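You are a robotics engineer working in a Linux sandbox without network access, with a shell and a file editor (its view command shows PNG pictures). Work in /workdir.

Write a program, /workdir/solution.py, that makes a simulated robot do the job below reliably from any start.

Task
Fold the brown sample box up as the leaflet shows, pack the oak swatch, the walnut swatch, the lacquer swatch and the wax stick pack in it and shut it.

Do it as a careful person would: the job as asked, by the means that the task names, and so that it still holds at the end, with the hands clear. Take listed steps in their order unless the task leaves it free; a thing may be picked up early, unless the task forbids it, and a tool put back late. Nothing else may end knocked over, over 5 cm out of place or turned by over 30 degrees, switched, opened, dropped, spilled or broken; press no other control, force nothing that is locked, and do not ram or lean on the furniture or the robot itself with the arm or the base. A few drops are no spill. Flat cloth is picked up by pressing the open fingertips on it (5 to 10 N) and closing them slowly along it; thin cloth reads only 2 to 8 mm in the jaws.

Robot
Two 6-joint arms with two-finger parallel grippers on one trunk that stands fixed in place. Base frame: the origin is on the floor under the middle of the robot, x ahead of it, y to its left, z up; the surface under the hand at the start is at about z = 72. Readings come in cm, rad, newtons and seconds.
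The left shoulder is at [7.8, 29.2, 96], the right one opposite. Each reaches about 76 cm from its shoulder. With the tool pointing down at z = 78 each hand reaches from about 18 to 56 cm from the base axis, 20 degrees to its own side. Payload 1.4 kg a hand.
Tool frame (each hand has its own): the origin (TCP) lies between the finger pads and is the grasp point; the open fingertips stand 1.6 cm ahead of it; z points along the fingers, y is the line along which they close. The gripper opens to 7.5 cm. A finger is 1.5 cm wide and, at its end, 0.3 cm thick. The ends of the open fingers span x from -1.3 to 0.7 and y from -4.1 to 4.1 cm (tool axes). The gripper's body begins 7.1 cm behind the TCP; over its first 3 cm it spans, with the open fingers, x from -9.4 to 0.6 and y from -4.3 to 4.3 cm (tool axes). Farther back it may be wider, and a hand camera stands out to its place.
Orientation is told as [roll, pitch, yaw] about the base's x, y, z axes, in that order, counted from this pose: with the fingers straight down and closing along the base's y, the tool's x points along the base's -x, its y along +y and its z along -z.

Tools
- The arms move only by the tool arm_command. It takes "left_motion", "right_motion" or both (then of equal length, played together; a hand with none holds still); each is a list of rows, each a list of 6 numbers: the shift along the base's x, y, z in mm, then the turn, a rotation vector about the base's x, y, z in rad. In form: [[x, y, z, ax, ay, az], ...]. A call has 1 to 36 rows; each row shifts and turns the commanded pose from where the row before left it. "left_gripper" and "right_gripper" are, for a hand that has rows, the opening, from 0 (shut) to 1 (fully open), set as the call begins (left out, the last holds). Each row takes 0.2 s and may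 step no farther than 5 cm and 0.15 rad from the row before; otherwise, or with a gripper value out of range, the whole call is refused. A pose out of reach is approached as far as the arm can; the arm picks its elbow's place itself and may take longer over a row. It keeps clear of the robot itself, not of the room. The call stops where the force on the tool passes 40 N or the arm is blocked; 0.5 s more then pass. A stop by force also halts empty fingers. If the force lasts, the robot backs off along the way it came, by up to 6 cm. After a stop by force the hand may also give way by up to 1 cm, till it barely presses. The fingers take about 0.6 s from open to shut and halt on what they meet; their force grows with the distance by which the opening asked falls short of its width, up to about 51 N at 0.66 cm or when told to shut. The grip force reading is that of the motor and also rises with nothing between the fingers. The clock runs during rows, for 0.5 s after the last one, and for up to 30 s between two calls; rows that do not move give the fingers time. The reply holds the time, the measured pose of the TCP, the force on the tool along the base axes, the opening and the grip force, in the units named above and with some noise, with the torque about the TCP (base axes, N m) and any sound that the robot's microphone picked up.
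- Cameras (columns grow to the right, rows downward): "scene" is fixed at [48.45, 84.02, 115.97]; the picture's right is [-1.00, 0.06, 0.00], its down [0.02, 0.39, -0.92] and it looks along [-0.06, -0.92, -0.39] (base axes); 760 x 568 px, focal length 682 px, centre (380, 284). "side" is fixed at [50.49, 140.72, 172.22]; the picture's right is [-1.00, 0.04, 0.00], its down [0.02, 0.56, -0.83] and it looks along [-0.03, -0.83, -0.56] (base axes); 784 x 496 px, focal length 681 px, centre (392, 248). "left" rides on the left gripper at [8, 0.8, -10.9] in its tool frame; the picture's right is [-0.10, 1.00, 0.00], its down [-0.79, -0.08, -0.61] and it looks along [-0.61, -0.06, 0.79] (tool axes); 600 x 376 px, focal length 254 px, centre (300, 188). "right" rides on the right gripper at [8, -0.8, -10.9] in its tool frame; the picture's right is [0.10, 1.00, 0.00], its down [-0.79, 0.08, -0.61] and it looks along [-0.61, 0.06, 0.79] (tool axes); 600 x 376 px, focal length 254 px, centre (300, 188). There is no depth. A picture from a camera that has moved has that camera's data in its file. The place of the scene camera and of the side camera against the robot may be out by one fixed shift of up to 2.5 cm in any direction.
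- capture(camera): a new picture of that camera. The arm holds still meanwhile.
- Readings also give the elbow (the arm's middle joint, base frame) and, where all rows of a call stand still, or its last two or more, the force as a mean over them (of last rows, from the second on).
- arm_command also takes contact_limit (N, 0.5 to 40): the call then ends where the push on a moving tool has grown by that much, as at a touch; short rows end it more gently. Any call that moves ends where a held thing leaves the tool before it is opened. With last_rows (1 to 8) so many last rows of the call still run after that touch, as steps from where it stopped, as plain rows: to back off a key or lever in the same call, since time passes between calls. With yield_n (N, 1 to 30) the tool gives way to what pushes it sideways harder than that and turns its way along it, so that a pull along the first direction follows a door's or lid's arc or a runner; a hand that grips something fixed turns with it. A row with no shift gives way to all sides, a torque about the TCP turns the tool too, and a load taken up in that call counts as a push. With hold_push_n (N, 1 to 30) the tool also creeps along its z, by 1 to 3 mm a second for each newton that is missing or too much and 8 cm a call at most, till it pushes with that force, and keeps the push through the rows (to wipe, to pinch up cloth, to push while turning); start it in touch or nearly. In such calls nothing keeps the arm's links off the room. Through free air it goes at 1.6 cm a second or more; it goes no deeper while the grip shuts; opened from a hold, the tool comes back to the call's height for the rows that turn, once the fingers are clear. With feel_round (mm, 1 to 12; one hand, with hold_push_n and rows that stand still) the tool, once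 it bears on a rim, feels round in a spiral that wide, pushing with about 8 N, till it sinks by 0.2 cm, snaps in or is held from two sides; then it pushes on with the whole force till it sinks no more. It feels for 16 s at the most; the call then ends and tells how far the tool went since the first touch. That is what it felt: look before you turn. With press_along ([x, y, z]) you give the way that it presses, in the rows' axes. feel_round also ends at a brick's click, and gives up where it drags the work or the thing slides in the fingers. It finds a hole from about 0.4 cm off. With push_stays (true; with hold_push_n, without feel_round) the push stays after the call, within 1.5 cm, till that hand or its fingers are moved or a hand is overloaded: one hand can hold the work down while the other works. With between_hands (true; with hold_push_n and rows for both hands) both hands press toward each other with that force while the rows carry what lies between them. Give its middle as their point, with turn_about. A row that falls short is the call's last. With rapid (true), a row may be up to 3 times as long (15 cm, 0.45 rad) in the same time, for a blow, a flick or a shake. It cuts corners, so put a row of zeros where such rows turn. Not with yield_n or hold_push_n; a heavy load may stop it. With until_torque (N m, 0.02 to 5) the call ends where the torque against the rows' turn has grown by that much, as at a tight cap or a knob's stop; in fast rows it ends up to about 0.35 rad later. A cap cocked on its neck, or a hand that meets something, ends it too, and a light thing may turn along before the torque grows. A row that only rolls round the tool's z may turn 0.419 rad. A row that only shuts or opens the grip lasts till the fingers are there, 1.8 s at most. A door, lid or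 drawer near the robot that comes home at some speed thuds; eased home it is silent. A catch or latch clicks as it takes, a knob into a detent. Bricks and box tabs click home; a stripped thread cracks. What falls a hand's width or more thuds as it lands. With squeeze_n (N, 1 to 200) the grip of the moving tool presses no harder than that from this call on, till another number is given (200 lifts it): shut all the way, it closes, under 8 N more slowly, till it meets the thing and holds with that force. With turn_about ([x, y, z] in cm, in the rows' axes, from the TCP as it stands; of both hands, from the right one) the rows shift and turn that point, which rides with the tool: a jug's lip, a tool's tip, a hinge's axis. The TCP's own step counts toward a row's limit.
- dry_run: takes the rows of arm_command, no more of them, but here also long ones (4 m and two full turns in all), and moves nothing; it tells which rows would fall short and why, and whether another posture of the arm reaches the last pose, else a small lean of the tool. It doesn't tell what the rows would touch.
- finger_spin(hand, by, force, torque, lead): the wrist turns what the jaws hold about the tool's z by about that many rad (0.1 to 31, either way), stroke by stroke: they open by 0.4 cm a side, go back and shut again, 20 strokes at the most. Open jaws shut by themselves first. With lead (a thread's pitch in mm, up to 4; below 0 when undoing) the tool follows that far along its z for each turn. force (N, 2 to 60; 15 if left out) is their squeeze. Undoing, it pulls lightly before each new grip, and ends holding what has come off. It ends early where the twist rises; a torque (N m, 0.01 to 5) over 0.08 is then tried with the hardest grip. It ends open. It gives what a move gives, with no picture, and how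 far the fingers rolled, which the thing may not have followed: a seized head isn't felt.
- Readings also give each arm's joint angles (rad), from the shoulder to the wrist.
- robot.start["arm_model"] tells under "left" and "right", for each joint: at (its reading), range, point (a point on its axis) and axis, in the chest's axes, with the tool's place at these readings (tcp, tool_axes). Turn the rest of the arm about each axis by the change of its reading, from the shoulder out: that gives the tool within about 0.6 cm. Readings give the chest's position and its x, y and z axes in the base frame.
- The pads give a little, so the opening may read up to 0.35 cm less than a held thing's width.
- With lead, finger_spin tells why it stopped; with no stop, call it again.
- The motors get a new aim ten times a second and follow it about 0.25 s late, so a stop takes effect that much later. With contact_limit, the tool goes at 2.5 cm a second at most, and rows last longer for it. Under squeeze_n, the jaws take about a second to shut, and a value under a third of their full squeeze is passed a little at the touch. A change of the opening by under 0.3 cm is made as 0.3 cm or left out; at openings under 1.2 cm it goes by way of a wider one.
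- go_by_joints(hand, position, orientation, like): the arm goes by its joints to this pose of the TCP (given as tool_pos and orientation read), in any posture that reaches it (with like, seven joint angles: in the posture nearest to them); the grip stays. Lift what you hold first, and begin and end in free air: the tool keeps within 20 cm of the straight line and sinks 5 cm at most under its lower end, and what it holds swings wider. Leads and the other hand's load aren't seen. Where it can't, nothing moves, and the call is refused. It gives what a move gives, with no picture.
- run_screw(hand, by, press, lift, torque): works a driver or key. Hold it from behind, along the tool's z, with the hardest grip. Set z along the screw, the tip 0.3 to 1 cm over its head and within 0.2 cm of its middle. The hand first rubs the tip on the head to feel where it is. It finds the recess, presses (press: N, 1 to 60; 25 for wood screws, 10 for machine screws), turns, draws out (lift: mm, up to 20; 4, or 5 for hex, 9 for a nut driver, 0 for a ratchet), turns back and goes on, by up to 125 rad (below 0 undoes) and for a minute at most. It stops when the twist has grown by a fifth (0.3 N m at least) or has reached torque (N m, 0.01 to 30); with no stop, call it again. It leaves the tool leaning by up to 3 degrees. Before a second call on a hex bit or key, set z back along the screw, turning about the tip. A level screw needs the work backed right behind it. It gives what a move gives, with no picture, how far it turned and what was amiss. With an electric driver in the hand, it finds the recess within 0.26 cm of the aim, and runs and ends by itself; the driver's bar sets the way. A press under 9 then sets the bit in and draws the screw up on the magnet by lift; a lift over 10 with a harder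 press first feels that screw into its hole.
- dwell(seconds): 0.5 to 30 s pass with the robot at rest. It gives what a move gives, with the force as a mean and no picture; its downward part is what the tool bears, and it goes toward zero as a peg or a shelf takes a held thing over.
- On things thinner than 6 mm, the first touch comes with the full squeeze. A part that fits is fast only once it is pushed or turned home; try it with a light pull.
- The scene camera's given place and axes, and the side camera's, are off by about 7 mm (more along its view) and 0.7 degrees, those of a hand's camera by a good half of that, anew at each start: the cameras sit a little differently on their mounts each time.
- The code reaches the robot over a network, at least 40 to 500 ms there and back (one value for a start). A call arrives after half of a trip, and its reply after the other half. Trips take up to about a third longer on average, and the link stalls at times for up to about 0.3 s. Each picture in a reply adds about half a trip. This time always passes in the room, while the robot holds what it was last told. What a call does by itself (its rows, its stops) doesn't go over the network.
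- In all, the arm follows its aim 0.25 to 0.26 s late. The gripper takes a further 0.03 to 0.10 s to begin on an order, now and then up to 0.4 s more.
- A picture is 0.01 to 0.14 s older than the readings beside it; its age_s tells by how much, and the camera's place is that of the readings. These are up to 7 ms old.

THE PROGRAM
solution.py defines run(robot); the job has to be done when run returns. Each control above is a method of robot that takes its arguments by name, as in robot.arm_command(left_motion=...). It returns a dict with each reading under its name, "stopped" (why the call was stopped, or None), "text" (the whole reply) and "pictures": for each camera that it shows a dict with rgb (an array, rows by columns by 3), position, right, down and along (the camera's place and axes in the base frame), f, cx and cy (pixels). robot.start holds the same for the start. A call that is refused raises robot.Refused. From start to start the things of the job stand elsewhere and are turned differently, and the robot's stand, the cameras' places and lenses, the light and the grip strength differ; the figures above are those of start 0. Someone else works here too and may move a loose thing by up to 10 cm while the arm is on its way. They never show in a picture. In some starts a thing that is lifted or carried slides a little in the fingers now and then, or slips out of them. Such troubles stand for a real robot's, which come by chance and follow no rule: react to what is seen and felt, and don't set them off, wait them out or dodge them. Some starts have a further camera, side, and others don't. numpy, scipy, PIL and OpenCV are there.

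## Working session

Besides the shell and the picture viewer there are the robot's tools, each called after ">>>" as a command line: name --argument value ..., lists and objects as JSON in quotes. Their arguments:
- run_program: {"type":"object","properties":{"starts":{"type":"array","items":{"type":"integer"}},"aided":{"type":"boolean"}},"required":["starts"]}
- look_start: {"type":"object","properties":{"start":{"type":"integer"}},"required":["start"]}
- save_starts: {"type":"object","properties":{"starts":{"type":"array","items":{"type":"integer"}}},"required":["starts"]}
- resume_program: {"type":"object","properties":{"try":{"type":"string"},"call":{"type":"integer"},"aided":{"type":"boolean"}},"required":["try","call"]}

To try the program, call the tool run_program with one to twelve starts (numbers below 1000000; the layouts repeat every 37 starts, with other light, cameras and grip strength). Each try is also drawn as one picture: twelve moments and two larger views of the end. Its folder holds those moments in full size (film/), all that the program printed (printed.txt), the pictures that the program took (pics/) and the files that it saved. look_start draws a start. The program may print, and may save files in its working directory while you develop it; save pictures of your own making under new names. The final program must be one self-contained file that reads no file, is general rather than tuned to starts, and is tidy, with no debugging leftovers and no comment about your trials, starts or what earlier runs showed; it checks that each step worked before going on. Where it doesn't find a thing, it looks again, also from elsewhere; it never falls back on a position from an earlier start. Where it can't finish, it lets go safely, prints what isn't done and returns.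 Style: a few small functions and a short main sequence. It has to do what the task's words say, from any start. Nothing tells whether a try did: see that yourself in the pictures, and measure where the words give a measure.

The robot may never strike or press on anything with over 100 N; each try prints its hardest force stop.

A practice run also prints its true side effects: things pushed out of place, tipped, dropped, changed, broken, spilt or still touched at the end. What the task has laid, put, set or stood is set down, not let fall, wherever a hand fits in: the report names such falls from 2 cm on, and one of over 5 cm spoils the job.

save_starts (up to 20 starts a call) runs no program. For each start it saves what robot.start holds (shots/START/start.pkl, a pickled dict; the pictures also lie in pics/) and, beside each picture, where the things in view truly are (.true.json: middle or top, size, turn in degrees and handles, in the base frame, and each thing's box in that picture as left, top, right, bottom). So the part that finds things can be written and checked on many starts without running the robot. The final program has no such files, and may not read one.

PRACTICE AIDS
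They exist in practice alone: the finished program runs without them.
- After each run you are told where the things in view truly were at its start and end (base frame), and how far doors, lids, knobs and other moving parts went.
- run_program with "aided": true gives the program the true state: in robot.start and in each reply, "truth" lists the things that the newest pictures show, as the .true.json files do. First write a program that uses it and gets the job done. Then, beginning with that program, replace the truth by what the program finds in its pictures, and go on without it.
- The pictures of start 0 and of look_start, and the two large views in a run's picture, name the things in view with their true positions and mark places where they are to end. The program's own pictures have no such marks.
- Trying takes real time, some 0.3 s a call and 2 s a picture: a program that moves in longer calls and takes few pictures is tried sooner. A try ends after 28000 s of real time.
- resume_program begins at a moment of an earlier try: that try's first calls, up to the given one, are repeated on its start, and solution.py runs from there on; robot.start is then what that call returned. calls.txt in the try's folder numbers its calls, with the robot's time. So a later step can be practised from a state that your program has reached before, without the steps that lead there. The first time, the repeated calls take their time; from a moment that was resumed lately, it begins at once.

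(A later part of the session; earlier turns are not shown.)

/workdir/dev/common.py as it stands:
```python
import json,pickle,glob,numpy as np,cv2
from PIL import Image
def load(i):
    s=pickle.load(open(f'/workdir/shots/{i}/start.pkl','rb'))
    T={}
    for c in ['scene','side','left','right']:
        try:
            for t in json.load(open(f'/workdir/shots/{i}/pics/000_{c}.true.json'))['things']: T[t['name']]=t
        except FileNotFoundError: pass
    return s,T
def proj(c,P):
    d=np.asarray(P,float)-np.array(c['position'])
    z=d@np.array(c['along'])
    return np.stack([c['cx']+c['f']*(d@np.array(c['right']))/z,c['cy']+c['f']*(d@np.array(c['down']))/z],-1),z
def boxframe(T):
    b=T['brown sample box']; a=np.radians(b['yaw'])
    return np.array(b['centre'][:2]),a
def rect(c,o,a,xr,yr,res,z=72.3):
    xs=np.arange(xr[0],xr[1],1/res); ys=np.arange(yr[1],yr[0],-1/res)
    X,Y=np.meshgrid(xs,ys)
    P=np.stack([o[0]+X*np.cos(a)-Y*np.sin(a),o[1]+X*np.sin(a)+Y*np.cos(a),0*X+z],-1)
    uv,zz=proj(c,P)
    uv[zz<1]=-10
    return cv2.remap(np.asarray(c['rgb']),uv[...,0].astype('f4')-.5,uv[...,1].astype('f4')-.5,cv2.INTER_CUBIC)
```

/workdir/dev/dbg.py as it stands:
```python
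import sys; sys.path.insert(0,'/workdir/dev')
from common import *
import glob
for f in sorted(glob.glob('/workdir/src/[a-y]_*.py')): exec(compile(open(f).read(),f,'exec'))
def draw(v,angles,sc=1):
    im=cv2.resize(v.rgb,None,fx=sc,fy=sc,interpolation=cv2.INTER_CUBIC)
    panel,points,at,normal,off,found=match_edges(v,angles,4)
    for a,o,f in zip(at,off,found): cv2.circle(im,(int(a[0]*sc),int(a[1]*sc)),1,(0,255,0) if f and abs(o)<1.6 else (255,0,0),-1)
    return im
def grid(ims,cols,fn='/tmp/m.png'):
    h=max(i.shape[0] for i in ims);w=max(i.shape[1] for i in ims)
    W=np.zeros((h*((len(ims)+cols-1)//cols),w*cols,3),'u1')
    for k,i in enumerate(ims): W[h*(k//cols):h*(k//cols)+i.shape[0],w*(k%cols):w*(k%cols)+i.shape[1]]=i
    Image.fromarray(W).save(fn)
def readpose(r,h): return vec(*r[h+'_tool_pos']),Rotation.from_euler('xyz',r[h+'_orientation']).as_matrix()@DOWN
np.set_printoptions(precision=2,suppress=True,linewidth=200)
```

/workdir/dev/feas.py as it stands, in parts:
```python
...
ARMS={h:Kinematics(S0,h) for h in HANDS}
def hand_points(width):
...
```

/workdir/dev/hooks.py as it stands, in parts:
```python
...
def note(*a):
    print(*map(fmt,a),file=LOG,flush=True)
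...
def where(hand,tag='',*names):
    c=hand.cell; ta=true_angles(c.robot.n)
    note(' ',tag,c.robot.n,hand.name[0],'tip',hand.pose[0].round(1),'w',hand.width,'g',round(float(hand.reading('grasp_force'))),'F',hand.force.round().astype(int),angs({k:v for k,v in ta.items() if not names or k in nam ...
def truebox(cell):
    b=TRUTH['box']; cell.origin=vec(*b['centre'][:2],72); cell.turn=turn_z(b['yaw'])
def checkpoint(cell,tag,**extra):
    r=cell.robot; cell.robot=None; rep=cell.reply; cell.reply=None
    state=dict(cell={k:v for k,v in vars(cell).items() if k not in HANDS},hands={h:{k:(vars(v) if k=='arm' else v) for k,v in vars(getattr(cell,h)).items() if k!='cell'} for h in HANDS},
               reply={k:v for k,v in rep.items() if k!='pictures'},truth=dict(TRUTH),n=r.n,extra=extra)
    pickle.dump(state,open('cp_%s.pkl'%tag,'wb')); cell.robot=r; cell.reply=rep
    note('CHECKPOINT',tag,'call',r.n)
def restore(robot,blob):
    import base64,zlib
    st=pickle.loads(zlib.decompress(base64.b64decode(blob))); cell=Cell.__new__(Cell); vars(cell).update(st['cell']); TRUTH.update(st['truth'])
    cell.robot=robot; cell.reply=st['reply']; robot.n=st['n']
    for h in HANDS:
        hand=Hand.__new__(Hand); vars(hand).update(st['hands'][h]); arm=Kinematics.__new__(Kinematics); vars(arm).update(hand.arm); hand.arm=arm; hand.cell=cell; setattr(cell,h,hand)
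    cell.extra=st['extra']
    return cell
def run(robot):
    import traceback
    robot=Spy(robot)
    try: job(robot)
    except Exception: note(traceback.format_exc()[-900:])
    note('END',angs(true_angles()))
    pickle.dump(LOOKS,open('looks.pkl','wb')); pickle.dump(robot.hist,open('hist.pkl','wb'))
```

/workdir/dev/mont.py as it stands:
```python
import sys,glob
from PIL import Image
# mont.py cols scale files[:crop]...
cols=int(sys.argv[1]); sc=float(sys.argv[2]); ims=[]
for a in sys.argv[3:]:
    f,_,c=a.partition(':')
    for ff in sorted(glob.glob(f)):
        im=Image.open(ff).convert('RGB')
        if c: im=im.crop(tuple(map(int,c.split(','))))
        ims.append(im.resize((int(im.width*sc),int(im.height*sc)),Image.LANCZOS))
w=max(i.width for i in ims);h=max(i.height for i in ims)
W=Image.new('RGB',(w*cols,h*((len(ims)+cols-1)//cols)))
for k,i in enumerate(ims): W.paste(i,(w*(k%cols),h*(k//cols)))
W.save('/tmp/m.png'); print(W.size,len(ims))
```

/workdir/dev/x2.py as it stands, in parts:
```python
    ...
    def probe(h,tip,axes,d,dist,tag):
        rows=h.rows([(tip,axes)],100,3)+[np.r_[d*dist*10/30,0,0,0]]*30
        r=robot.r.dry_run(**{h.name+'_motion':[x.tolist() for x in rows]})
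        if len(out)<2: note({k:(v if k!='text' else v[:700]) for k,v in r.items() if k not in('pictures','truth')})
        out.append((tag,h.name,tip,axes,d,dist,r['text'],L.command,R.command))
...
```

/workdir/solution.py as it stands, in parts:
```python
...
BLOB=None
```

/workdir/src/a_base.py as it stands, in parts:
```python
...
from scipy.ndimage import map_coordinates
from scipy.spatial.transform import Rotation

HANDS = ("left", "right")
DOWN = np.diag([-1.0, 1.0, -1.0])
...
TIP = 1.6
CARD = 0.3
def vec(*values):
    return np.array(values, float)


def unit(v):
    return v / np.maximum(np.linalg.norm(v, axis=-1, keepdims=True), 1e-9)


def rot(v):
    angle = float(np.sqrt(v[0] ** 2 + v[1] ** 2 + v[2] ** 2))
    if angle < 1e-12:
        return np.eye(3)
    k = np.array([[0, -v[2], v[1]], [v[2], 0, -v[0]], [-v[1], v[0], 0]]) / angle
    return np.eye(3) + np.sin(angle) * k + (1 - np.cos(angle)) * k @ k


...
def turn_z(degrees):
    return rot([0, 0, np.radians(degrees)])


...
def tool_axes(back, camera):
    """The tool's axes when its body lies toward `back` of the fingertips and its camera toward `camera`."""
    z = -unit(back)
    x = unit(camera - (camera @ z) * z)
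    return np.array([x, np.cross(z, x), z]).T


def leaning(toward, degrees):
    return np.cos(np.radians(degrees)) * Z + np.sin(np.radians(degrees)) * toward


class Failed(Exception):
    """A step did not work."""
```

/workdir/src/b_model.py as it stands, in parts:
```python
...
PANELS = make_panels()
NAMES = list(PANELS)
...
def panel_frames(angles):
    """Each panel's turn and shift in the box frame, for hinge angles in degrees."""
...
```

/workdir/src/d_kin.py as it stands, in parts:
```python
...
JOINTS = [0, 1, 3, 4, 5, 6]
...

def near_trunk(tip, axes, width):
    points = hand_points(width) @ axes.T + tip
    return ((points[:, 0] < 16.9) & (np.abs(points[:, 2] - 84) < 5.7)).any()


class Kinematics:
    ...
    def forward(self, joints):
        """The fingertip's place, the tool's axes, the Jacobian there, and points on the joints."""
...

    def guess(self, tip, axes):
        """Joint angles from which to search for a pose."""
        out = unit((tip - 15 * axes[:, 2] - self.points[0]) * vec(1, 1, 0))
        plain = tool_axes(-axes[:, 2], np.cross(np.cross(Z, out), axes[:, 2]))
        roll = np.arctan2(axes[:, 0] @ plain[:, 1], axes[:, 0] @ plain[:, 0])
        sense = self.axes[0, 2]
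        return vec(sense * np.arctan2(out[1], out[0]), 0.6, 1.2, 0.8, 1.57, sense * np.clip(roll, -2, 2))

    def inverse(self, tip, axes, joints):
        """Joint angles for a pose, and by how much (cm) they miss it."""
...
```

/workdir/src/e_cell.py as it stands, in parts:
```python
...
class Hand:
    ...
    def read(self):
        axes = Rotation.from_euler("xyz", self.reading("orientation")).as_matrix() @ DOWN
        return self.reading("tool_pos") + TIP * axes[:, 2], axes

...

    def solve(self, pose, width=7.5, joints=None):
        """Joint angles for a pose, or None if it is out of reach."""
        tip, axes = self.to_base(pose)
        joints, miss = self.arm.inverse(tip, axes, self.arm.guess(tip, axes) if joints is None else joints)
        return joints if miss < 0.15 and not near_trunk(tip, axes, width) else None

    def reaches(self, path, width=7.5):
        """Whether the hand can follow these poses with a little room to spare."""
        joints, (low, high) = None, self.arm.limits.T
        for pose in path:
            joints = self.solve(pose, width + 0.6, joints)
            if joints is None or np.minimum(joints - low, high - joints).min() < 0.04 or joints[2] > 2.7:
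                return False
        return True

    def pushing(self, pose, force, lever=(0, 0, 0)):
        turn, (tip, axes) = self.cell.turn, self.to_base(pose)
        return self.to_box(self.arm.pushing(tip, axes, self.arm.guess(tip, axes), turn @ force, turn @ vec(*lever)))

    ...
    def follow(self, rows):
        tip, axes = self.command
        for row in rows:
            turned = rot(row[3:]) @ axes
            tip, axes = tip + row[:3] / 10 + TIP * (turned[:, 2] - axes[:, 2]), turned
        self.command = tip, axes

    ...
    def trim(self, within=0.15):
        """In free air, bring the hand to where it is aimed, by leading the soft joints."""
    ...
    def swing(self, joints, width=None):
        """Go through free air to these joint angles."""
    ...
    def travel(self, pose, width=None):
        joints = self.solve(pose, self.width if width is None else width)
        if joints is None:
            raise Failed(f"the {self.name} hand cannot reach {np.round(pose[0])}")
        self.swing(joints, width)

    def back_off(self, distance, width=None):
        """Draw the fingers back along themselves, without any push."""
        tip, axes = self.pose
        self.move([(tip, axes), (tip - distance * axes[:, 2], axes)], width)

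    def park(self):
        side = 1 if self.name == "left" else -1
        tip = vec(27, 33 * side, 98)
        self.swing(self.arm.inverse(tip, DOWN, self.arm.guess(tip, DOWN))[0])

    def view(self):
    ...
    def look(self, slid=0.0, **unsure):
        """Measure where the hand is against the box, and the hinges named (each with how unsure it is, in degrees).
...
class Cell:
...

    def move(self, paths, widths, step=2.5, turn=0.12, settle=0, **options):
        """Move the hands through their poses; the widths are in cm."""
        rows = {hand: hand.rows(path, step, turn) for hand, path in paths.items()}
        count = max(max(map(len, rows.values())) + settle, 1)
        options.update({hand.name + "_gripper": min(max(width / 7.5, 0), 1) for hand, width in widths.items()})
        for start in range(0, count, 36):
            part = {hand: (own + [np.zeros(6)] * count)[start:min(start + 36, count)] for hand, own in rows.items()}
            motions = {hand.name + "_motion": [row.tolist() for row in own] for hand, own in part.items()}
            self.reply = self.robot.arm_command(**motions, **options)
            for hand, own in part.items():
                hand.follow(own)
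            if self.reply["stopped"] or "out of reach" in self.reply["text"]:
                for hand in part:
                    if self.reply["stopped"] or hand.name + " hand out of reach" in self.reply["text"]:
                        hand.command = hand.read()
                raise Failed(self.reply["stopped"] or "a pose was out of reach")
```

```bash
cd /workdir; sed -i 's/or joints\[2\] > 2.7:/or joints[2] < 0.45:/' src/e_cell.py
cat > src/f_fold.py <<'EOF'
# ---- Folding ----

def choose(plans, what):
    """The first plan, a tuple that begins with a hand and its poses, which that hand can follow."""
    for plan in plans:
        if plan[0].reaches(*plan[1]):
            return plan
    raise Failed(f"no hand can reach {what}")


class Flap:
    """A panel's hinge as it lies now: a point on it, the way out when flat, the way up, and the way along."""

    def __init__(self, angles, name):
        turn, shift = panel_frames({**angles, name: 0})[name]
        _, point, out, outline = PANELS[name]
        self.point, self.out, self.up = turn @ point + shift, turn @ out, turn @ Z
        self.along = turn @ np.abs(np.cross(Z, out))
        self.length = ((outline - point[:2]) @ out[:2]).max()

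    def way(self, angle):
        return np.cos(np.radians(angle)) * self.out + np.sin(np.radians(angle)) * self.up

    def at(self, angle, radius, along=0.0, inward=0.0):
        return self.point + radius * self.way(angle) + along * self.along + inward * self.way(angle + 90)

    def axes(self, angle, tilt, side):
        """Tool axes in the flap's plane, tilted along the hinge; side tells toward which end the camera looks."""
        cos, sin, way = np.cos(np.radians(tilt)), np.sin(np.radians(tilt)), self.way(angle)
        return tool_axes(cos * way + sin * self.along, side * (cos * self.along - sin * way))

    def finger_pose(self, tip, axes, width, toward):
        """The pose that puts the fingertip on that side at a place."""
        return tip - width / 2 * axes[:, 1] * np.sign(axes[:, 1] @ toward), axes


def pinch_path(hand, flap, along, side):
    """Poses that roll the open hand about its inner fingertip, which presses on the card next to a flap."""
    pivot, path = flap.at(0, flap.length - 7.0, along, CARD / 2), []
    for lean, width, lift, press in ((-3.5, 7.5, 1.2, 0), (-3.5, 7.5, -0.3, 0), (-3.5, 7.5, 0, 26), (-3.5, 7.0, 0, 26),
                                     (3, 6.9, 0, 26), (12, 6.8, 0, 26), (20, 6.6, 0, 26), (27, 6.3, 0, 24), (33, 6, 0, 22)):
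        pose = flap.finger_pose(pivot + lift * Z, flap.axes(90 + lean, 0, side), width + 0.3, -flap.out)
        path.append(hand.pushing(pose, -press * Z, pivot - pose[0]) if press else pose)
    return path


def pinch_lift(cell, name, hands, places):
    """Crease a flat flap so that its edge stays off the table."""
    flap = Flap(cell.angles, name)
    hand, _, along, side = choose(((hand, (pinch_path(hand, flap, along, side),), along, side)
                                   for hand, along, side in product(hands, places, (1, -1))), name)
    note("--- pinch", name, hand.name, along, side)  # dev
    cell.other(hand).park()
    for _ in range(4):
        tip, axes = pinch_path(hand, flap, along, side)[0]
        hand.travel((tip + 5 * Z, axes), 7.5)
        hand.look(slid=0.4, **{name: 4})
        path = pinch_path(hand, flap, along, side)
        hand.move(path[:1])
        hand.trim()
        hand.move(path[1:3], step=1.2, settle=1)
        hand.move(path[3:4], 0, squeeze_n=16, settle=6)
        where(hand, "shut", name)  # dev
        hand.move(path[4:], turn=0.04, settle=1)
        where(hand, "rolled", name)  # dev
        lifted = hand.width > 3.8
        hand.move([hand.pushing(hand.pose, -8 * Z)], 7.5, settle=1)
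        hand.move([(tip + 0.5 * Z - flap.out, flap.axes(105, 0, side)), (tip + 5 * Z, axes)])
        cell.angles[name] = 15 if lifted else 6
        hand.look(slid=0.5, **{name: 8})
        if lifted and cell.angles[name] > 10:
            return hand
    raise Failed(f"the {name} does not come up")


def hold_down(hand, spot, press, leans, cameras):
    """Press on the card with shut fingers so that the box stays where it is."""
    def path(lean, camera):
        axes = tool_axes(leaning(hand.toward_shoulder(spot), lean), camera)
        return [(spot + 7 * Z, axes), (spot + 1.2 * Z, axes), (spot, axes), hand.pushing((spot, axes), -press * Z)]

    _, _, lean, camera = choose(((hand, (path(*option), 0), *option) for option in product(leans, cameras)), "the box to hold it")
    note("--- hold", hand.name, lean, camera)  # dev
    hand.travel(path(lean, camera)[0], 0)
    hand.look(slid=0.3)
    hand.move(path(lean, camera)[1:], step=1.5, settle=1)
    where(hand, "holding")  # dev


def plough_path(hand, flap, start, goal, along, tilt, side):
    """Poses in which the outer finger pushes a flap round its hinge; then those in which it lets it spring back."""
    def pose(angle, force, clear=0.0):
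        width = 3.0
        axes = flap.axes(90, tilt, side)
        if angle <= 90:
            tip, push = flap.at(angle, flap.length, along) - 1.1 * Z + clear * flap.out, -flap.out
        else:
            tip, push = flap.at(angle, flap.length - 1.1, along, -0.2), flap.way(angle + 90)
        pose = flap.finger_pose(tip, axes, width, flap.out)
        return hand.pushing(pose, force * push, tip - pose[0])

    return ([pose(start, 0, 1.0), pose(start, 0)] + [pose(angle, 4.5 + angle / 28) for angle in np.linspace(start, goal, 12)],
            [pose(goal - 25, 4), pose(100, 1), pose(85, 0, 0.8)])


def plough(hand, name, goal, along, tilts):
    cell = hand.cell
    flap = Flap(cell.angles, name)
    _, _, tilt, side = choose(((hand, (plough_path(hand, flap, cell.angles[name], goal, along, *option)[0], 3), *option)
                               for option in product(tilts, (1, -1))), name)
    note("--- plough", name, hand.name, tilt, side)  # dev
    tip, axes = plough_path(hand, flap, cell.angles[name], goal, along, tilt, side)[0][0]
    hand.travel((tip + 7 * Z, axes), 3)
    hand.look(slid=0.3, **{name: 4})
    push, release = plough_path(hand, flap, cell.angles[name], goal, along, tilt, side)
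    hand.move(push[:1])
    hand.trim()
    for k in range(1, 14, 2):  # dev
        hand.move(push[k:k + 2], step=0.5)  # dev
        where(hand, "plough", name)  # dev
    hand.move(release + [(release[-1][0] + 6 * Z, axes)], step=1)
    cell.angles[name] = 0.68 * (goal - 17)
    hand.look(slid=0.5, **{name: 15})
EOF
python3 - <<'EOF'
s=open('/workdir/src/e_cell.py').read()
s=s.replace('''    def solve(self, pose''','''    def toward_shoulder(self, spot):
        return unit(((self.arm.points[0] - self.cell.origin) @ self.cell.turn - spot) * vec(1, 1, 0))

    def solve(self, pose''',1)
s=s.replace('''    def move(self, paths, widths''','''    def other(self, hand):
        return self.left if hand is self.right else self.right

    def move(self, paths, widths''',1)
s=s.replace('''        tip = vec(27, 33 * side, 98)
        self.swing(''','''        tip = vec(27, 33 * side, 98)
        if np.linalg.norm(self.command[0] - tip) > 3:
            self.swing(''')
open('/workdir/src/e_cell.py','w').write(s)
EOF
cat > dev/x4.py <<'EOF'
def job(robot):
    cell=Cell(robot); truebox(cell); L,R=cell.left,cell.right
    for name,s in (('sideR',1),('sideL',-1)):
        pinch_lift(cell,name,(R,),(2,5,-2))
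        hold_down(L,vec(-5*s,-5,.3),16,(10,20,30),(-Y,))
        checkpoint(cell,name)
        plough(R,name,150,3,(0,15,-15))
        L.back_off(8)
    checkpoint(cell,'sides')
EOF
dev/mk2 dev/x4.py
```

```text
(no output)
```

>>> run_program --starts '[3]' --aided true

```text
start 3: the program ran to its end; ended at 25 s after 14 calls; force stops 0; side effects: none; picture: runs/024_start3/film.png
truly, at the start (base frame, cm): brown sample box middle [40.6, -13.2, 72.1], turned -169.0 degrees; oak swatch middle [52.2, 12.4, 72.9], turned -77.0 degrees; brown sample box inside top [40.7, -13.4, 72.3], turned -169.0 degrees; walnut swatch middle [67.7, 2.5, 72.9], turned 32.0 degrees; lacquer swatch middle [61.1, -7.3, 72.9], turned -154.0 degrees; wax stick pack middle [74.2, 13.6, 72.9], turned -176.0 degrees; brown sample box inner wall middle [37.7, 1.8, 72.1], turned to -0.0 degrees (shut 90.0, open 0.0); brown sample box wall top middle [38.2, -0.8, 72.1], turned to -0.0 degrees (shut 90.0, open 0.0); brown sample box right side middle [29.8, -15.3, 72.1], turned to 0.0 degrees (shut 90.0, open 0.0); brown sample box front wall middle [38.7, -3.4, 72.1], turned to -0.0 degrees (shut 90.0, open 0.0); brown sample box right back ear middle [31.8, -25.1, 72.1], turned to 0.0 degrees (shut 90.0, open 0.0); brown sample box left front ear middle [49.5, -1.1, 72.1], turned to -0.0 degrees (shut 90.0, open 0.0); brown sample box right front ear middle [27.9, -5.3, 72.1], turned to -0.0 degrees (shut 90.0, open 0.0); brown sample box back wall middle [42.6, -23.1, 72.1], turned to -0.0 degrees (shut 90.0, open 0.0); brown sample box right lid wing middle [34.6, -34.6, 72.1], turned to 0.0 degrees (shut 90.0, open 0.0); brown sample box lid middle [44.4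, -32.4, 72.1], turned to 0.0 degrees (shut 90.0, open 0.0)
truly, at the end (base frame, cm): brown sample box middle [40.6, -13.3, 72.2], turned -169.0 degrees; oak swatch middle [52.2, 12.4, 72.9], turned -77.0 degrees; brown sample box inside top [40.6, -13.4, 72.3], turned -169.0 degrees; walnut swatch middle [67.7, 2.5, 72.9], turned 32.0 degrees; lacquer swatch middle [61.1, -7.3, 72.9], turned -154.0 degrees; wax stick pack middle [74.2, 13.6, 72.9], turned -176.0 degrees; brown sample box right side middle [29.9, -15.3, 72.8], turned to 15.3 degrees (shut 90.0, open 0.0); brown sample box front wall middle [38.7, -3.4, 72.2], turned to 0.1 degrees (shut 90.0, open 0.0); brown sample box left front ear middle [49.5, -1.1, 72.2], turned to 0.0 degrees (shut 90.0, open 0.0); brown sample box left side middle [51.4, -11.2, 72.2], turned to 0.0 degrees (shut 90.0, open 0.0); brown sample box wall top middle [38.2, -0.8, 72.2], turned to -0.0 degrees (shut 90.0, open 0.0); brown sample box right back ear middle [31.8, -25.1, 72.8], turned to 0.0 degrees (shut 90.0, open 0.0); brown sample box inner wall middle [37.7, 1.8, 72.2], turned to 0.0 degrees (shut 90.0, open 0.0); brown sample box right front ear middle [27.9, -5.3, 72.8], turned to 0.0 degrees (shut 90.0, open 0.0); brown sample box back wall middle [42.5, -23.1, 72.1], turned to -0.0 degrees (shut 90.0, open 0.0); brown sample box left back ear middle [53.3, -21.0, 72.2], turned to 0.0 degrees (shut 90.0, open 0.0)
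truly, parts that move: brown sample box inner wall turns from 90 (shut) to 0 (open) degrees: -0 at the start, -0 to -0 on the way, 0 at the end; brown sample box wall top turns from 90 (shut) to 0 (open) degrees: -0 at the start, -0 to -0 on the way, -0 at the end; brown sample box right side turns from 90 (shut) to 0 (open) degrees: 0 at the start, 0 to 15.3 on the way, 15.3 at the end; brown sample box front wall turns from 90 (shut) to 0 (open) degrees: -0 at the start, -0 to 0.1 on the way, 0.1 at the end; brown sample box right back ear turns from 90 (shut) to 0 (open) degrees: 0 at the start, 0 to 0 on the way, 0 at the end; brown sample box left front ear turns from 90 (shut) to 0 (open) degrees: -0 at the start, -0 to -0 on the way, 0 at the end; brown sample box right front ear turns from 90 (shut) to 0 (open) degrees: -0 at the start, -0 to -0 on the way, 0 at the end; brown sample box back wall turns from 90 (shut) to 0 (open) degrees: -0 at the start, -0 to -0 on the way, -0 at the end
```

```bash
cd /workdir; cut -c1-170 $(dev/last)/log.txt
```

```text
--- pinch sideR right 2 1
look 3 r [177,192] off [0.1,-0.4,-0.2] [-2.8,2.5,-0.5] boxerr [-0.0,0.9] -0.9 sideR -0/0
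  trim 5 [0.2,-0.03,-0.29] [-0.06,-0.0,0.09] [-0.2,-0.1,-0.1]
  shut 7 r tip [11.1,1.8,-0.4] w 6.39 g 16 F [-2,-1,25]  boxerr [0.2,1.0] -0.9
  rolled 8 r tip [9.5,2.2,0.3] w 4.23 g 0 F [1,2,16] sideR=15 boxerr [0.1,0.9] -0.9
look 11 r [169,186] off [0.1,-0.4,-0.3] [-2.9,2.6,-0.4] boxerr [-0.1,1.1] -0.7 sideR 16/15
--- hold left 10 [-0.0,-1.0,-0.0]
look 13 l [213,216] off [-0.1,0.6,-0.3] [-0.7,1.1,-1.6] boxerr [-0.0,0.3] -2.3
TXT 14 left hand out of reach, approached as far as the arm can: row 5 (row 5: the arm would meet the other arm; short by 0.8 cm and 0.0 rad)
Traceback (most recent call last):
  File "solution.py", line 795, in run
    try: job(robot)
         ~~~^^^^^^^
  File "solution.py", line 803, in job
    hold_down(L,vec(-5*s,-5,.3),16,(10,20,30),(-Y,))
    ~~~~~~~~~^^^^^^^^^^^^^^^^^^^^^^^^^^^^^^^^^^^^^^^
  File "solution.py", line 694, in hold_down
    hand.move(path(lean, camera)[1:], step=1.5, settle=1)
    ~~~~~~~~~^^^^^^^^^^^^^^^^^^^^^^^^^^^^^^^^^^^^^^^^^^^^
  File "solution.py", line 507, in move
    self.cell.move({self: path}, {} if width is None else {self: width}, **options)
    ~~~~~~~~~~~~~~^^^^^^^^^^^^^^^^^^^^^^^^^^^^^^^^^^^^^^^^^^^^^^^^^^^^^^^^^^^^^^^^^
  File "solution.py", line 606, in move
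    raise Failed(self.reply["stopped"] or "a pose was out of reach")
<run_path>.Failed: a pose was out of reach

END sideR=15
```

```bash
cd /workdir; cat > /tmp/p.py <<'EOF'
exec(open('/workdir/dev/feas.py').read())
import re
from scipy.spatial.distance import cdist
out,am=pickle.load(open('/workdir/runs/021_start34/probe.pkl','rb'))
def cloud(h,tip,axes,w):
    A=ARMS[h]; q,m=A.inverse(tip,axes,A.guess(tip,axes)); J=A.forward(q)[3]
    P=hand_points(w)@axes.T+tip; r=np.zeros(len(P)); tag=['f%.0f'%-z if abs(x)<7.5 or x<0 else 'cam' for x,y,z in hand_points(w)]
    mid=J[5]
    ex=[(J[2]+(J[3]-J[2])*t,3.2,'fore') for t in np.linspace(0,1,8)]+[(J[3],3.5,'j4'),(J[4],3,'j5'),(J[5],3,'j6')]
    return np.r_[P,[e[0] for e in ex]],np.r_[r,[e[1] for e in ex]],tag+[e[2] for e in ex]
res=[]
for o in out[65:]:
    m=re.search(r'\(row (\d+): (.*?); short by ([\d.]+) cm',o[6])
    if not m or 'other' not in m[2] or int(m[1])<2: continue
    d=(int(m[1])-1)*o[5]/30-float(m[3])
    a=cloud('right',o[2]+o[4]*d+vec(0,0,72),o[3],7.5); b=cloud('left',*o[7],0)
    D=cdist(a[0],b[0])-a[1][:,None]-b[1][None]; i,j=np.unravel_index(D.argmin(),D.shape)
    res.append((round(D.min(),1),a[2][i],b[2][j]))
print(' '.join('%.1f:%s/%s'%r for r in sorted(res)))
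EOF
python3 /tmp/p.py; python3 dev/mont.py 2 1 'runs/024_start3/film/*1[01]*' ; ls runs/024_start3/film
```

```text
-2.4:cam/j6 -2.4:f12/j6 -1.7:cam/j6 -1.6:cam/j6 -1.6:f12/j6 -1.4:cam/j6 -1.3:cam/j6 -1.2:cam/j6 -1.2:cam/j6 -1.1:cam/j6 -1.1:cam/j6 -0.6:cam/j6 -0.4:f10/j6 -0.4:j6/cam -0.3:cam/j6 -0.3:cam/j6 -0.3:cam/j6 -0.3:f10/j6 0.1:f10/f10 0.2:f-0/f-0 0.2:f-0/f-0 0.2:f10/f10 0.2:f10/f10 0.2:f10/f10 0.2:f10/f10 0.2:f6/f6 0.2:f6/f9 0.3:f8/f5 0.3:f8/f8 0.3:f8/f8 0.3:f9/f9 0.4:f5/f5 0.4:f6/f5 0.4:f6/f8 0.4:f8/f10 0.4:f8/f6 0.4:f8/f6 0.4:f8/f6 0.4:f8/f8 0.4:f9/f6 0.4:f9/f9 0.4:j6/cam 0.4:j6/cam 0.5:cam/f12 0.5:f6/f5 0.5:f6/f8 0.5:f6/f8 0.5:f6/f9 0.6:f10/f10 0.6:f10/f10 0.6:f12/f12 0.6:f3/f5 0.6:f5/f5 0.6:f5/f5 0.6:f5/f6 0.6:f8/f6 0.6:f8/f6 0.6:f8/f6 0.6:f8/f8 0.7:f12/f12 0.7:f12/f8 0.7:f12/f9 0.7:f8/f9 0.7:f9/f8 0.8:f10/f10 0.8:f12/f12 0.8:f12/f15 0.8:f6/f5 0.8:f6/f6 0.8:f6/f9 0.8:f8/f6 0.8:f8/f9 0.9:f10/f8 0.9:f10/f8 0.9:f8/f6 1.0:f10/f8 1.0:f9/f9 1.1:f12/f9 1.1:f9/f9 1.2:f12/f8 1.2:f9/f9 1.5:f10/f8 1.7:f12/f6 1.7:f9/f9 1.7:f9/f9 2.5:f10/f6
(1280, 800) 4
00_0s.png
01_0s.png
02_6s.png
03_6s.png
04_11s.png
05_11s.png
06_17s.png
07_17s.png
08_23s.png
09_23s.png
10_25s.png
11_25s.png
```

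View /workdir/runs/024_start3/film.png

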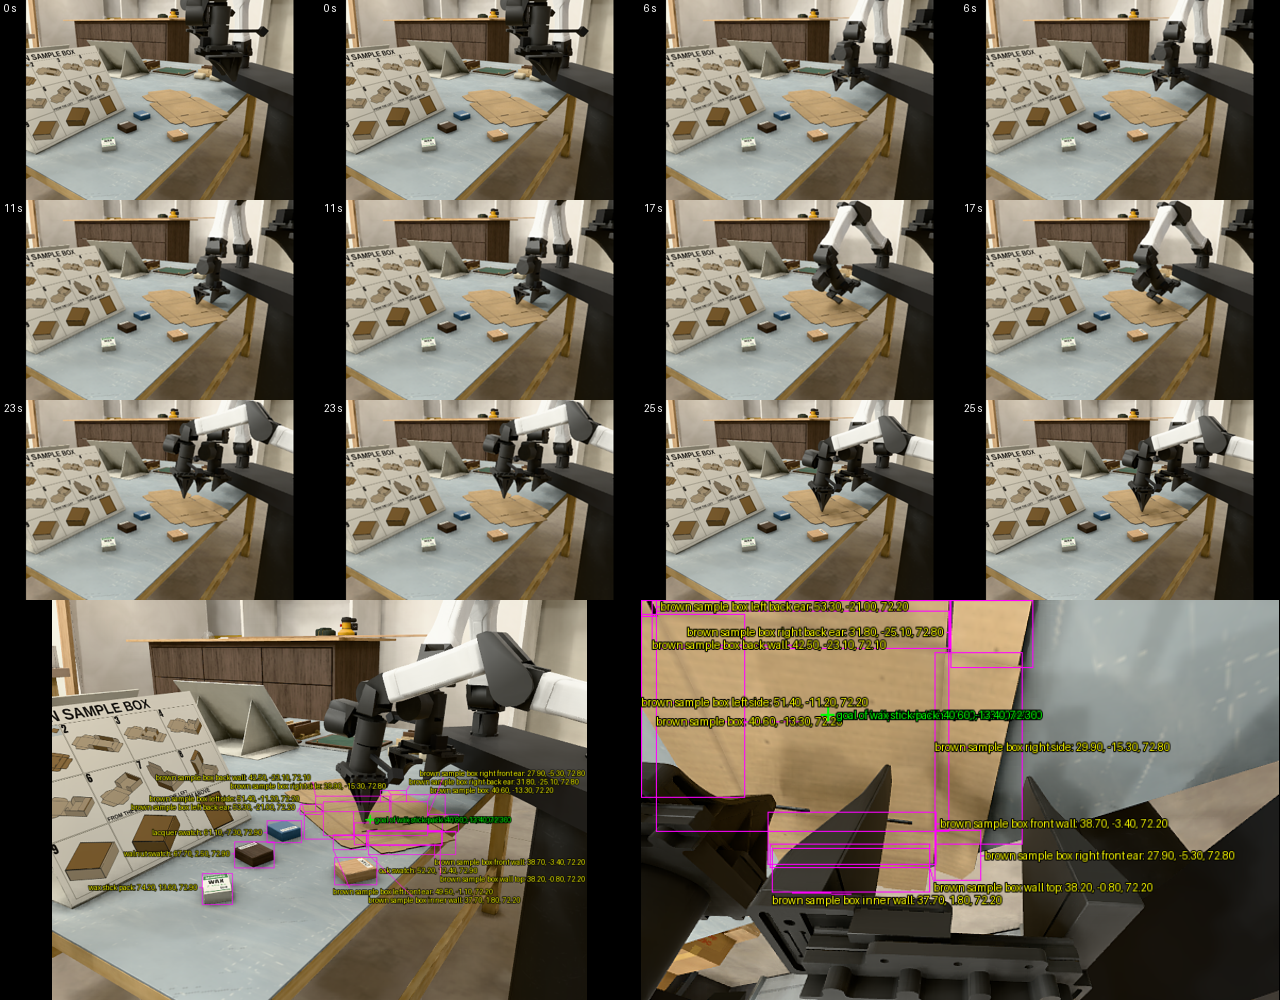

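```bash
cd /workdir; python3 - <<'EOF'
s=open('src/a_base.py').read()
s=s.replace("from scipy.spatial.transform","from scipy.spatial.distance import cdist\nfrom scipy.spatial.transform",1)
open('src/a_base.py','w').write(s)
s=open('src/d_kin.py').read()
s=s.replace('''def near_trunk(''','''def gap(balls, others):
    """The least distance between two sets of balls (rows of x, y, z, radius)."""
    return (cdist(balls[:, :3], others[:, :3]) - balls[:, 3:] - others[:, 3]).min()


def near_trunk(''',1)
s=s.replace('''    def guess(self''','''    def shape(self, joints, width):
        """Balls that cover the hand, the wrist and the forearm."""
        tip, axes, jacobian, points = self.forward(joints)
        hand = hand_points(width) @ axes.T + tip
        links = [*np.linspace(points[2], points[3], 7), points[4], points[4] - 2.5 * jacobian[3:, 4]]
        return np.r_[np.c_[hand, np.zeros(len(hand))], np.c_[links, np.full(len(links), 3.7)]]

    def guess(self''',1)
open('src/d_kin.py','w').write(s)
s=open('src/e_cell.py').read()
old=s[s.index('    def reaches(self'):s.index('    def pushing(self')]
new='''    def sweep(self, path, width=7.5):
        """The room that the arm takes along these poses, or None unless it can follow them with a little to spare."""
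        joints, (low, high), balls = None, self.arm.limits.T, []
        for pose in path:
            joints = self.solve(pose, width + 0.6, joints)
            if joints is None or np.minimum(joints - low, high - joints).min() < 0.04 or joints[2] < 0.45:
                return None
            balls.append(self.arm.shape(joints, width))
        return np.concatenate(balls)

'''
s=s.replace(old,new)
open('src/e_cell.py','w').write(s)
s=open('src/f_fold.py').read()
old=s[s.index('def choose('):s.index('class Flap')]
new='''def reachable(options, poses):
    """The options (each begins with a hand) whose poses and opening that hand can follow, with the room it takes."""
    for option in options:
        room = option[0].sweep(*poses(*option))
        if room is not None:
            yield option, room


def choose(options, poses, what):
    for option, _ in reachable(options, poses):
        return option
    raise Failed(f"no hand can reach {what}")


'''
s=s.replace(old,new)
s=s.replace('''    hand, _, along, side = choose(((hand, (pinch_path(hand, flap, along, side),), along, side)
                                   for hand, along, side in product(hands, places, (1, -1))), name)
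''','''    hand, along, side = choose(product(hands, places, (1, -1)),
                               lambda hand, *how: (pinch_path(hand, flap, *how), 7.5), name)
''')
old=s[s.index('def hold_down('):s.index('def plough_path')]
new='''def holding_path(hand, spot, lean, turn, press=16):
    toward = hand.toward_shoulder(spot)
    axes = tool_axes(leaning(toward, lean), turn_z(turn) @ toward)
    return [(spot + 7 * Z, axes), (spot + 1.2 * Z, axes), (spot, axes), hand.pushing((spot, axes), -press * Z)]


def hold_for(holder, spots, options, poses, what):
    """Press on the card at one of the spots, clear of one of the other hand's options. Returns that option."""
    works, best = list(reachable(options, poses)), (0.8, None, None)
    holds = product([holder], [vec(*spot, CARD) for spot in spots], (10, 20, 30, 38), (0, 40, -40, 80, -80))
    for hold, room in reachable(holds if works else (), lambda *hold: (holding_path(*hold)[2:], 0)):
        for option, taken in works:
            clear = gap(room, taken)
            if best[0] < clear and best[0] < 2.5:
                best = clear, hold, option
        if best[0] >= 2.5:
            break
    _, hold, option = best
    if hold is None:
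        raise Failed(f"the hands cannot both reach {what}")
    note("--- hold", holder.name, *hold[1:], "for", what, *option[1:], "of", len(works), "gap", best[0])  # dev
    option[0].park()
    holder.travel(holding_path(*hold)[0], 0)
    holder.look(slid=0.3)
    holder.move(holding_path(*hold)[1:], step=1.5, settle=1)
    where(holder, "holding")  # dev
    return option


'''
s=s.replace(old,new)
old=s[s.index('def plough(hand'):s.index("    tip, axes = plough_path(hand, flap, cell.angles[name], goal, along, tilt, side)[0][0]")]
new='''def plough(hand, name, goal, spots, places, tilts):
    cell = hand.cell
    flap = Flap(cell.angles, name)
    _, along, tilt, side = hold_for(cell.other(hand), spots, product([hand], places, tilts, (1, -1)),
                                    lambda hand, *how: (plough_path(hand, flap, cell.angles[name], goal, *how)[0][::3], 3), name)
'''
s=s.replace(old,new)
s=s.replace('''    hand.look(slid=0.5, **{name: 15})
''','''    hand.look(slid=0.5, **{name: 15})
    hand.park()
    cell.other(hand).back_off(9)
''')
open('src/f_fold.py','w').write(s)
EOF
cat > dev/x4.py <<'EOF'
def job(robot):
    cell=Cell(robot); truebox(cell); L,R=cell.left,cell.right
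    for name,s in (('sideR',1),('sideL',-1)):
        pinch_lift(cell,name,(R,),(2,5,-2))
        checkpoint(cell,name)
        plough(R,name,150,[(-5*s,-4),(-5*s,-7),(-5*s,-10)],(-1,2,5),(0,15,-15))
    checkpoint(cell,'sides')
EOF
cat > dev/fake.py <<'EOF'
# offline dry test: a robot that goes exactly where it is told; looks do nothing.  fake.py xN.py start [x y yaw]
import sys,os,time
exec(open('/workdir/dev/dbg.py').read())
os.makedirs('/tmp/fake',exist_ok=True); os.chdir('/tmp/fake')
exec(open('/workdir/dev/hooks.py').read()); exec(open('/workdir/'+sys.argv[1]).read()); BLOB=None
if os.environ.get('CP'):
    import base64,zlib; BLOB=base64.b64encode(zlib.compress(open('/workdir/'+os.environ['CP'],'rb').read()))
S,T=load(int(sys.argv[2])); S['truth']=list(T.values())
if len(sys.argv)>3:
    b=T['brown sample box']; b['centre'][:2]=map(float,sys.argv[3:5]); b['yaw']=float(sys.argv[5])
class Fake:
    Refused=Exception
    def __init__(s): s.start=S; s.r={k:v for k,v in S.items() if k not in('pictures','truth')}; s.r['text']=''; s.r['stopped']=None; s.cell=None
    def arm_command(s,**kw):
        r=dict(s.r)
        for h in HANDS:
            if h+'_motion' in kw:
                p,A=readpose(r,h)
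                for row in kw[h+'_motion']:
                    assert np.linalg.norm(row[:3])<=50 and np.linalg.norm(row[3:])<=.15,row
                    p=p+np.array(row[:3])/10; A=rot(row[3:])@A
                r[h+'_tool_pos']=p; r[h+'_orientation']=Rotation.from_matrix(A@DOWN).as_euler('xyz')
                K=Kinematics(S,h); q,m=K.inverse(p+TIP*A[:,2],A,K.guess(p+TIP*A[:,2],A)); j=np.zeros(7); j[JOINTS]=q; r[h+'_joint angles']=j
                if m>.3: note('UNREACH',h,p)
                if h+'_gripper' in kw: r[h+'_gripper_width']=max(7.5*kw[h+'_gripper'],4.5 if kw.get('squeeze_n',200)<30 else 0.2)
        s.r=r; return r
    def dwell(s,**kw): return s.r
Hand.look=lambda self,slid=0,**u: dict.fromkeys(NAMES,1.0)
Hand.view=lambda self: None
where=lambda *a: None
_n=note
note=lambda *a: None if a[0]=='  trim' else _n(*a)
t=time.time(); run(Fake()); print(open('log.txt').read()); print('%.1fs'%(time.time()-t))
EOF
python3 dev/fake.py dev/x4.py 3; python3 dev/fake.py dev/x4.py 3 38 -14 -180
```

```text
--- pinch sideR right 2 1
CHECKPOINT sideR call 8
--- hold left [-5.0,-4.0,0.3] 20 0 for sideR 5 15 -1 of 17 gap 2.73
--- pinch sideL right 2 1
CHECKPOINT sideL call 31
--- hold left [5.0,-4.0,0.3] 10 -80 for sideL 5 15 -1 of 17 gap 2.89
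CHECKPOINT sides call 46
END 

2.2s
--- pinch sideR right -2 1
CHECKPOINT sideR call 8
--- hold left [-5.0,-4.0,0.3] 20 40 for sideR 2 15 -1 of 13 gap 3.23
--- pinch sideL right 2 1
CHECKPOINT sideL call 31
--- hold left [5.0,-4.0,0.3] 10 -80 for sideL 5 15 -1 of 18 gap 2.9
CHECKPOINT sides call 46
END 

2.5s
```

```bash
cd /workdir; dev/mk2 dev/x4.py
```

```text
(no output)
```

>>> run_program --starts '[3]' --aided true

```text
start 3: the program ran to its end; ended at 30 s after 15 calls; force stops 0; side effects: none; picture: runs/025_start3/film.png
truly, at the start (base frame, cm): brown sample box middle [40.6, -13.2, 72.1], turned -169.0 degrees; oak swatch middle [52.2, 12.4, 72.9], turned -77.0 degrees; brown sample box inside top [40.7, -13.4, 72.3], turned -169.0 degrees; walnut swatch middle [67.7, 2.5, 72.9], turned 32.0 degrees; lacquer swatch middle [61.1, -7.3, 72.9], turned -154.0 degrees; wax stick pack middle [74.2, 13.6, 72.9], turned -176.0 degrees; brown sample box inner wall middle [37.7, 1.8, 72.1], turned to -0.0 degrees (shut 90.0, open 0.0); brown sample box wall top middle [38.2, -0.8, 72.1], turned to -0.0 degrees (shut 90.0, open 0.0); brown sample box right side middle [29.8, -15.3, 72.1], turned to 0.0 degrees (shut 90.0, open 0.0); brown sample box front wall middle [38.7, -3.4, 72.1], turned to -0.0 degrees (shut 90.0, open 0.0); brown sample box right back ear middle [31.8, -25.1, 72.1], turned to 0.0 degrees (shut 90.0, open 0.0); brown sample box left front ear middle [49.5, -1.1, 72.1], turned to -0.0 degrees (shut 90.0, open 0.0); brown sample box right front ear middle [27.9, -5.3, 72.1], turned to -0.0 degrees (shut 90.0, open 0.0); brown sample box back wall middle [42.6, -23.1, 72.1], turned to -0.0 degrees (shut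 90.0, open 0.0); brown sample box right lid wing middle [34.6, -34.6, 72.1], turned to 0.0 degrees (shut 90.0, open 0.0); brown sample box lid middle [44.4, -32.4, 72.1], turned to 0.0 degrees (shut 90.0, open 0.0)
truly, at the end (base frame, cm): brown sample box middle [40.6, -13.2, 72.2], turned -169.0 degrees; oak swatch middle [52.2, 12.4, 72.9], turned -77.0 degrees; brown sample box inside top [40.7, -13.4, 72.3], turned -169.0 degrees; walnut swatch middle [67.7, 2.5, 72.9], turned 32.0 degrees; lacquer swatch middle [61.1, -7.3, 72.9], turned -154.0 degrees; wax stick pack middle [74.2, 13.6, 72.9], turned -176.0 degrees; brown sample box front wall middle [38.7, -3.4, 72.2], turned to 0.0 degrees (shut 90.0, open 0.0); brown sample box left side middle [51.4, -11.1, 72.2], turned to 0.0 degrees (shut 90.0, open 0.0); brown sample box left front ear middle [49.5, -1.1, 72.2], turned to 0.0 degrees (shut 90.0, open 0.0); brown sample box wall top middle [38.2, -0.7, 72.2], turned to 0.0 degrees (shut 90.0, open 0.0); brown sample box inner wall middle [37.7, 1.9, 72.2], turned to 0.0 degrees (shut 90.0, open 0.0); brown sample box back wall middle [42.5, -23.1, 72.2], turned to 0.0 degrees (shut 90.0, open 0.0); brown sample box left back ear middle [53.3, -20.9, 72.2], turned to 0.1 degrees (shut 90.0, open 0.0); brown sample box right side middle [29.9, -15.3, 72.8], turned to 15.3 degrees (shut 90.0, open 0.0); brown sample box right front ear middle [28.0, -5.2, 72.8], turned to 0.0 degrees (shut 90.0, open 0.0); brown sample box right back ear middle [31.8, -25.1, 72.8], turned to 0.0 degrees (shut 90.0, open 0.0)
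truly, parts that move: brown sample box inner wall turns from 90 (shut) to 0 (open) degrees: -0 at the start, -0 to -0 on the way, 0 at the end; brown sample box wall top turns from 90 (shut) to 0 (open) degrees: -0 at the start, -0 to -0 on the way, 0 at the end; brown sample box right side turns from 90 (shut) to 0 (open) degrees: 0 at the start, 0 to 15.3 on the way, 15.3 at the end; brown sample box front wall turns from 90 (shut) to 0 (open) degrees: -0 at the start, -0 to -0 on the way, 0 at the end; brown sample box right back ear turns from 90 (shut) to 0 (open) degrees: 0 at the start, 0 to 0 on the way, 0 at the end; brown sample box left front ear turns from 90 (shut) to 0 (open) degrees: -0 at the start, -0 to -0 on the way, 0 at the end; brown sample box right front ear turns from 90 (shut) to 0 (open) degrees: -0 at the start, -0 to -0 on the way, 0 at the end; brown sample box back wall turns from 90 (shut) to 0 (open) degrees: -0 at the start, -0 to -0 on the way, 0 at the end
```

```bash
cd /workdir; cut -c1-170 $(dev/last)/log.txt
```

```text
--- pinch sideR right 2 1
look 3 r [176,191] off [0.1,-0.4,-0.2] [-2.8,2.5,-0.5] boxerr [-0.0,0.9] -0.8 sideR -0/0
  trim 5 [0.23,0.03,-0.25] [-0.08,-0.03,0.09] [-0.2,-0.0,-0.0]
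  shut 7 r tip [11.1,1.8,-0.4] w 6.36 g 14 F [-2,-1,24]  boxerr [0.2,1.0] -0.8
  rolled 8 r tip [9.7,2.3,0.4] w 4.2 g 0 F [1,2,12] sideR=15 boxerr [0.1,0.9] -0.8
look 11 r [170,185] off [0.1,-0.5,-0.3] [-2.9,2.6,-0.4] boxerr [-0.1,1.0] -0.7 sideR 16/15
CHECKPOINT sideR call 11
--- hold left [-5.0,-4.0,0.3] 10 40 for sideR 2 15 -1 of 17 gap 2.98
look 14 l [190,204] off [-0.2,0.7,-0.2] [-0.9,-0.2,-1.6] boxerr [0.1,0.1] -2.3
TXT 15 left hand out of reach, approached as far as the arm can: row 4 (row 4: the arm can't take that pose from this posture; short by 1.5 cm and 0.017 rad)
, (1, -1)),
                           ~~~~~~~~^^^^^^^^^^^^^^^^^^^^^^^^^^^^^^^^^^^^^^^^^^^^^^^^^^^^^^^^^^^^^^^^^^
                                    lambda hand, *how: (plough_path(hand, flap, cell.angles[name], goal, *how)[0][::3], 3), name)
                                    ^^^^^^^^^^^^^^^^^^^^^^^^^^^^^^^^^^^^^^^^^^^^^^^^^^^^^^^^^^^^^^^^^^^^^^^^^^^^^^^^^^^^^^^^^^^^^
  File "solution.py", line 728, in hold_for
    holder.move(holding_path(*hold)[1:], step=1.5, settle=1)
    ~~~~~~~~~~~^^^^^^^^^^^^^^^^^^^^^^^^^^^^^^^^^^^^^^^^^^^^^
  File "solution.py", line 521, in move
    self.cell.move({self: path}, {} if width is None else {self: width}, **options)
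    ~~~~~~~~~~~~~~^^^^^^^^^^^^^^^^^^^^^^^^^^^^^^^^^^^^^^^^^^^^^^^^^^^^^^^^^^^^^^^^^
  File "solution.py", line 620, in move
    raise Failed(self.reply["stopped"] or "a pose was out of reach")
<run_path>.Failed: a pose was out of reach

END sideR=15
```

```bash
cd /workdir; sed -i 's/or joints\[2\] < 0.45:/or joints[2] < 0.8:/' src/e_cell.py
cat > dev/x4.py <<'EOF'
def job(robot):
    cell=restore(robot,BLOB); L,R=cell.left,cell.right
    for name,s in (('sideR',1),('sideL',-1)):
        if s<0: pinch_lift(cell,name,(R,),(2,5,-2)); checkpoint(cell,name)
        plough(R,name,150,[(-5*s,-4),(-5*s,-7),(-5*s,-10)],(-1,2,5),(0,15,-15))
    checkpoint(cell,'sides')
EOF
dev/mk2 dev/x4.py runs/025_start3/cp_sideR.pkl; cat runs/025_start3/calls.txt | cut -c1-100 | sed -n '9,13p'
```

```text
9 17.2 s arm_command
10 19.0 s arm_command
11 19.1 s capture
12 24.8 s arm_command
13 28.5 s arm_command
```

>>> resume_program --try "025_start3" --call 11 --aided true

```text
start 3: the program ran to its end; ended at 135 s after 55 calls; force stops 0; side effects: none; picture: runs/026_start3/film.png
truly, at the start (base frame, cm): brown sample box middle [40.6, -13.2, 72.1], turned -169.0 degrees; oak swatch middle [52.2, 12.4, 72.9], turned -77.0 degrees; brown sample box inside top [40.7, -13.4, 72.3], turned -169.0 degrees; walnut swatch middle [67.7, 2.5, 72.9], turned 32.0 degrees; lacquer swatch middle [61.1, -7.3, 72.9], turned -154.0 degrees; wax stick pack middle [74.2, 13.6, 72.9], turned -176.0 degrees; brown sample box inner wall middle [37.7, 1.8, 72.1], turned to -0.0 degrees (shut 90.0, open 0.0); brown sample box wall top middle [38.2, -0.8, 72.1], turned to -0.0 degrees (shut 90.0, open 0.0); brown sample box right side middle [29.8, -15.3, 72.1], turned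 to 0.0 degrees (shut 90.0, open 0.0); brown sample box front wall middle [38.7, -3.4, 72.1], turned to -0.0 degrees (shut 90.0, open 0.0); brown sample box right back ear middle [31.8, -25.1, 72.1], turned to 0.0 degrees (shut 90.0, open 0.0); brown sample box left front ear middle [49.5, -1.1, 72.1], turned to -0.0 degrees (shut 90.0, open 0.0); brown sample box right front ear middle [27.9, -5.3, 72.1], turned to -0.0 degrees (shut 90.0, open 0.0); brown sample box back wall middle [42.6, -23.1, 72.1], turned to -0.0 degrees (shut 90.0, open 0.0); brown sample box right lid wing middle [34.6, -34.6, 72.1], turned to 0.0 degrees (shut 90.0, open 0.0); brown sample box lid middle [44.4, -32.4, 72.1], turned to 0.0 degrees (shut 90.0, open 0.0)
truly, at the end (base frame, cm): brown sample box middle [39.5, -14.4, 72.2], turned -176.0 degrees; oak swatch middle [52.2, 12.4, 72.9], turned -77.0 degrees; brown sample box inside top [39.6, -14.6, 72.3], turned -176.0 degrees; walnut swatch middle [67.7, 2.5, 72.9], turned 32.0 degrees; lacquer swatch middle [61.1, -7.3, 72.9], turned -154.0 degrees; wax stick pack middle [74.2, 13.6, 72.9], turned -176.0 degrees; brown sample box right front ear middle [27.9, -4.9, 72.5], turned to 0.0 degrees (shut 90.0, open 0.0); brown sample box front wall middle [38.9, -4.4, 72.2], turned to 0.1 degrees (shut 90.0, open 0.0); brown sample box right side middle [28.6, -15.1, 72.5], turned to 9.5 degrees (shut 90.0, open 0.0); brown sample box wall top middle [38.7, -1.7, 72.2], turned to -0.0 degrees (shut 90.0, open 0.0); brown sample box inner wall middle [38.6, 0.9, 72.2], turned to -0.0 degrees (shut 90.0, open 0.0); brown sample box left front ear middle [49.8, -3.5, 72.6], turned to 0.0 degrees (shut 90.0, open 0.0); brown sample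 box right back ear middle [29.2, -25.0, 72.5], turned to 0.0 degrees (shut 90.0, open 0.0); brown sample box back wall middle [40.2, -24.4, 72.1], turned to -0.0 degrees (shut 90.0, open 0.0); brown sample box left side middle [50.5, -13.7, 72.6], turned to 10.1 degrees (shut 90.0, open 0.0); brown sample box left back ear middle [51.1, -23.6, 72.6], turned to 0.0 degrees (shut 90.0, open 0.0)
truly, parts that move: brown sample box inner wall turns from 90 (shut) to 0 (open) degrees: -0 at the start, -0 to -0 on the way, -0 at the end; brown sample box wall top turns from 90 (shut) to 0 (open) degrees: -0 at the start, -0 to -0 on the way, -0 at the end; brown sample box right side turns from 90 (shut) to 0 (open) degrees: 0 at the start, 0 to 15.3 on the way, 9.5 at the end; brown sample box front wall turns from 90 (shut) to 0 (open) degrees: -0 at the start, -0 to 0.1 on the way, 0.1 at the end; brown sample box right back ear turns from 90 (shut) to 0 (open) degrees: 0 at the start, 0 to 0 on the way, 0 at the end; brown sample box left front ear turns from 90 (shut) to 0 (open) degrees: -0 at the start, -0 to -0 on the way, 0 at the end; brown sample box right front ear turns from 90 (shut) to 0 (open) degrees: -0 at the start, -0 to -0 on the way, 0 at the end; brown sample box back wall turns from 90 (shut) to 0 (open) degrees: -0 at the start, -0 to -0 on the way, -0 at the end
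```

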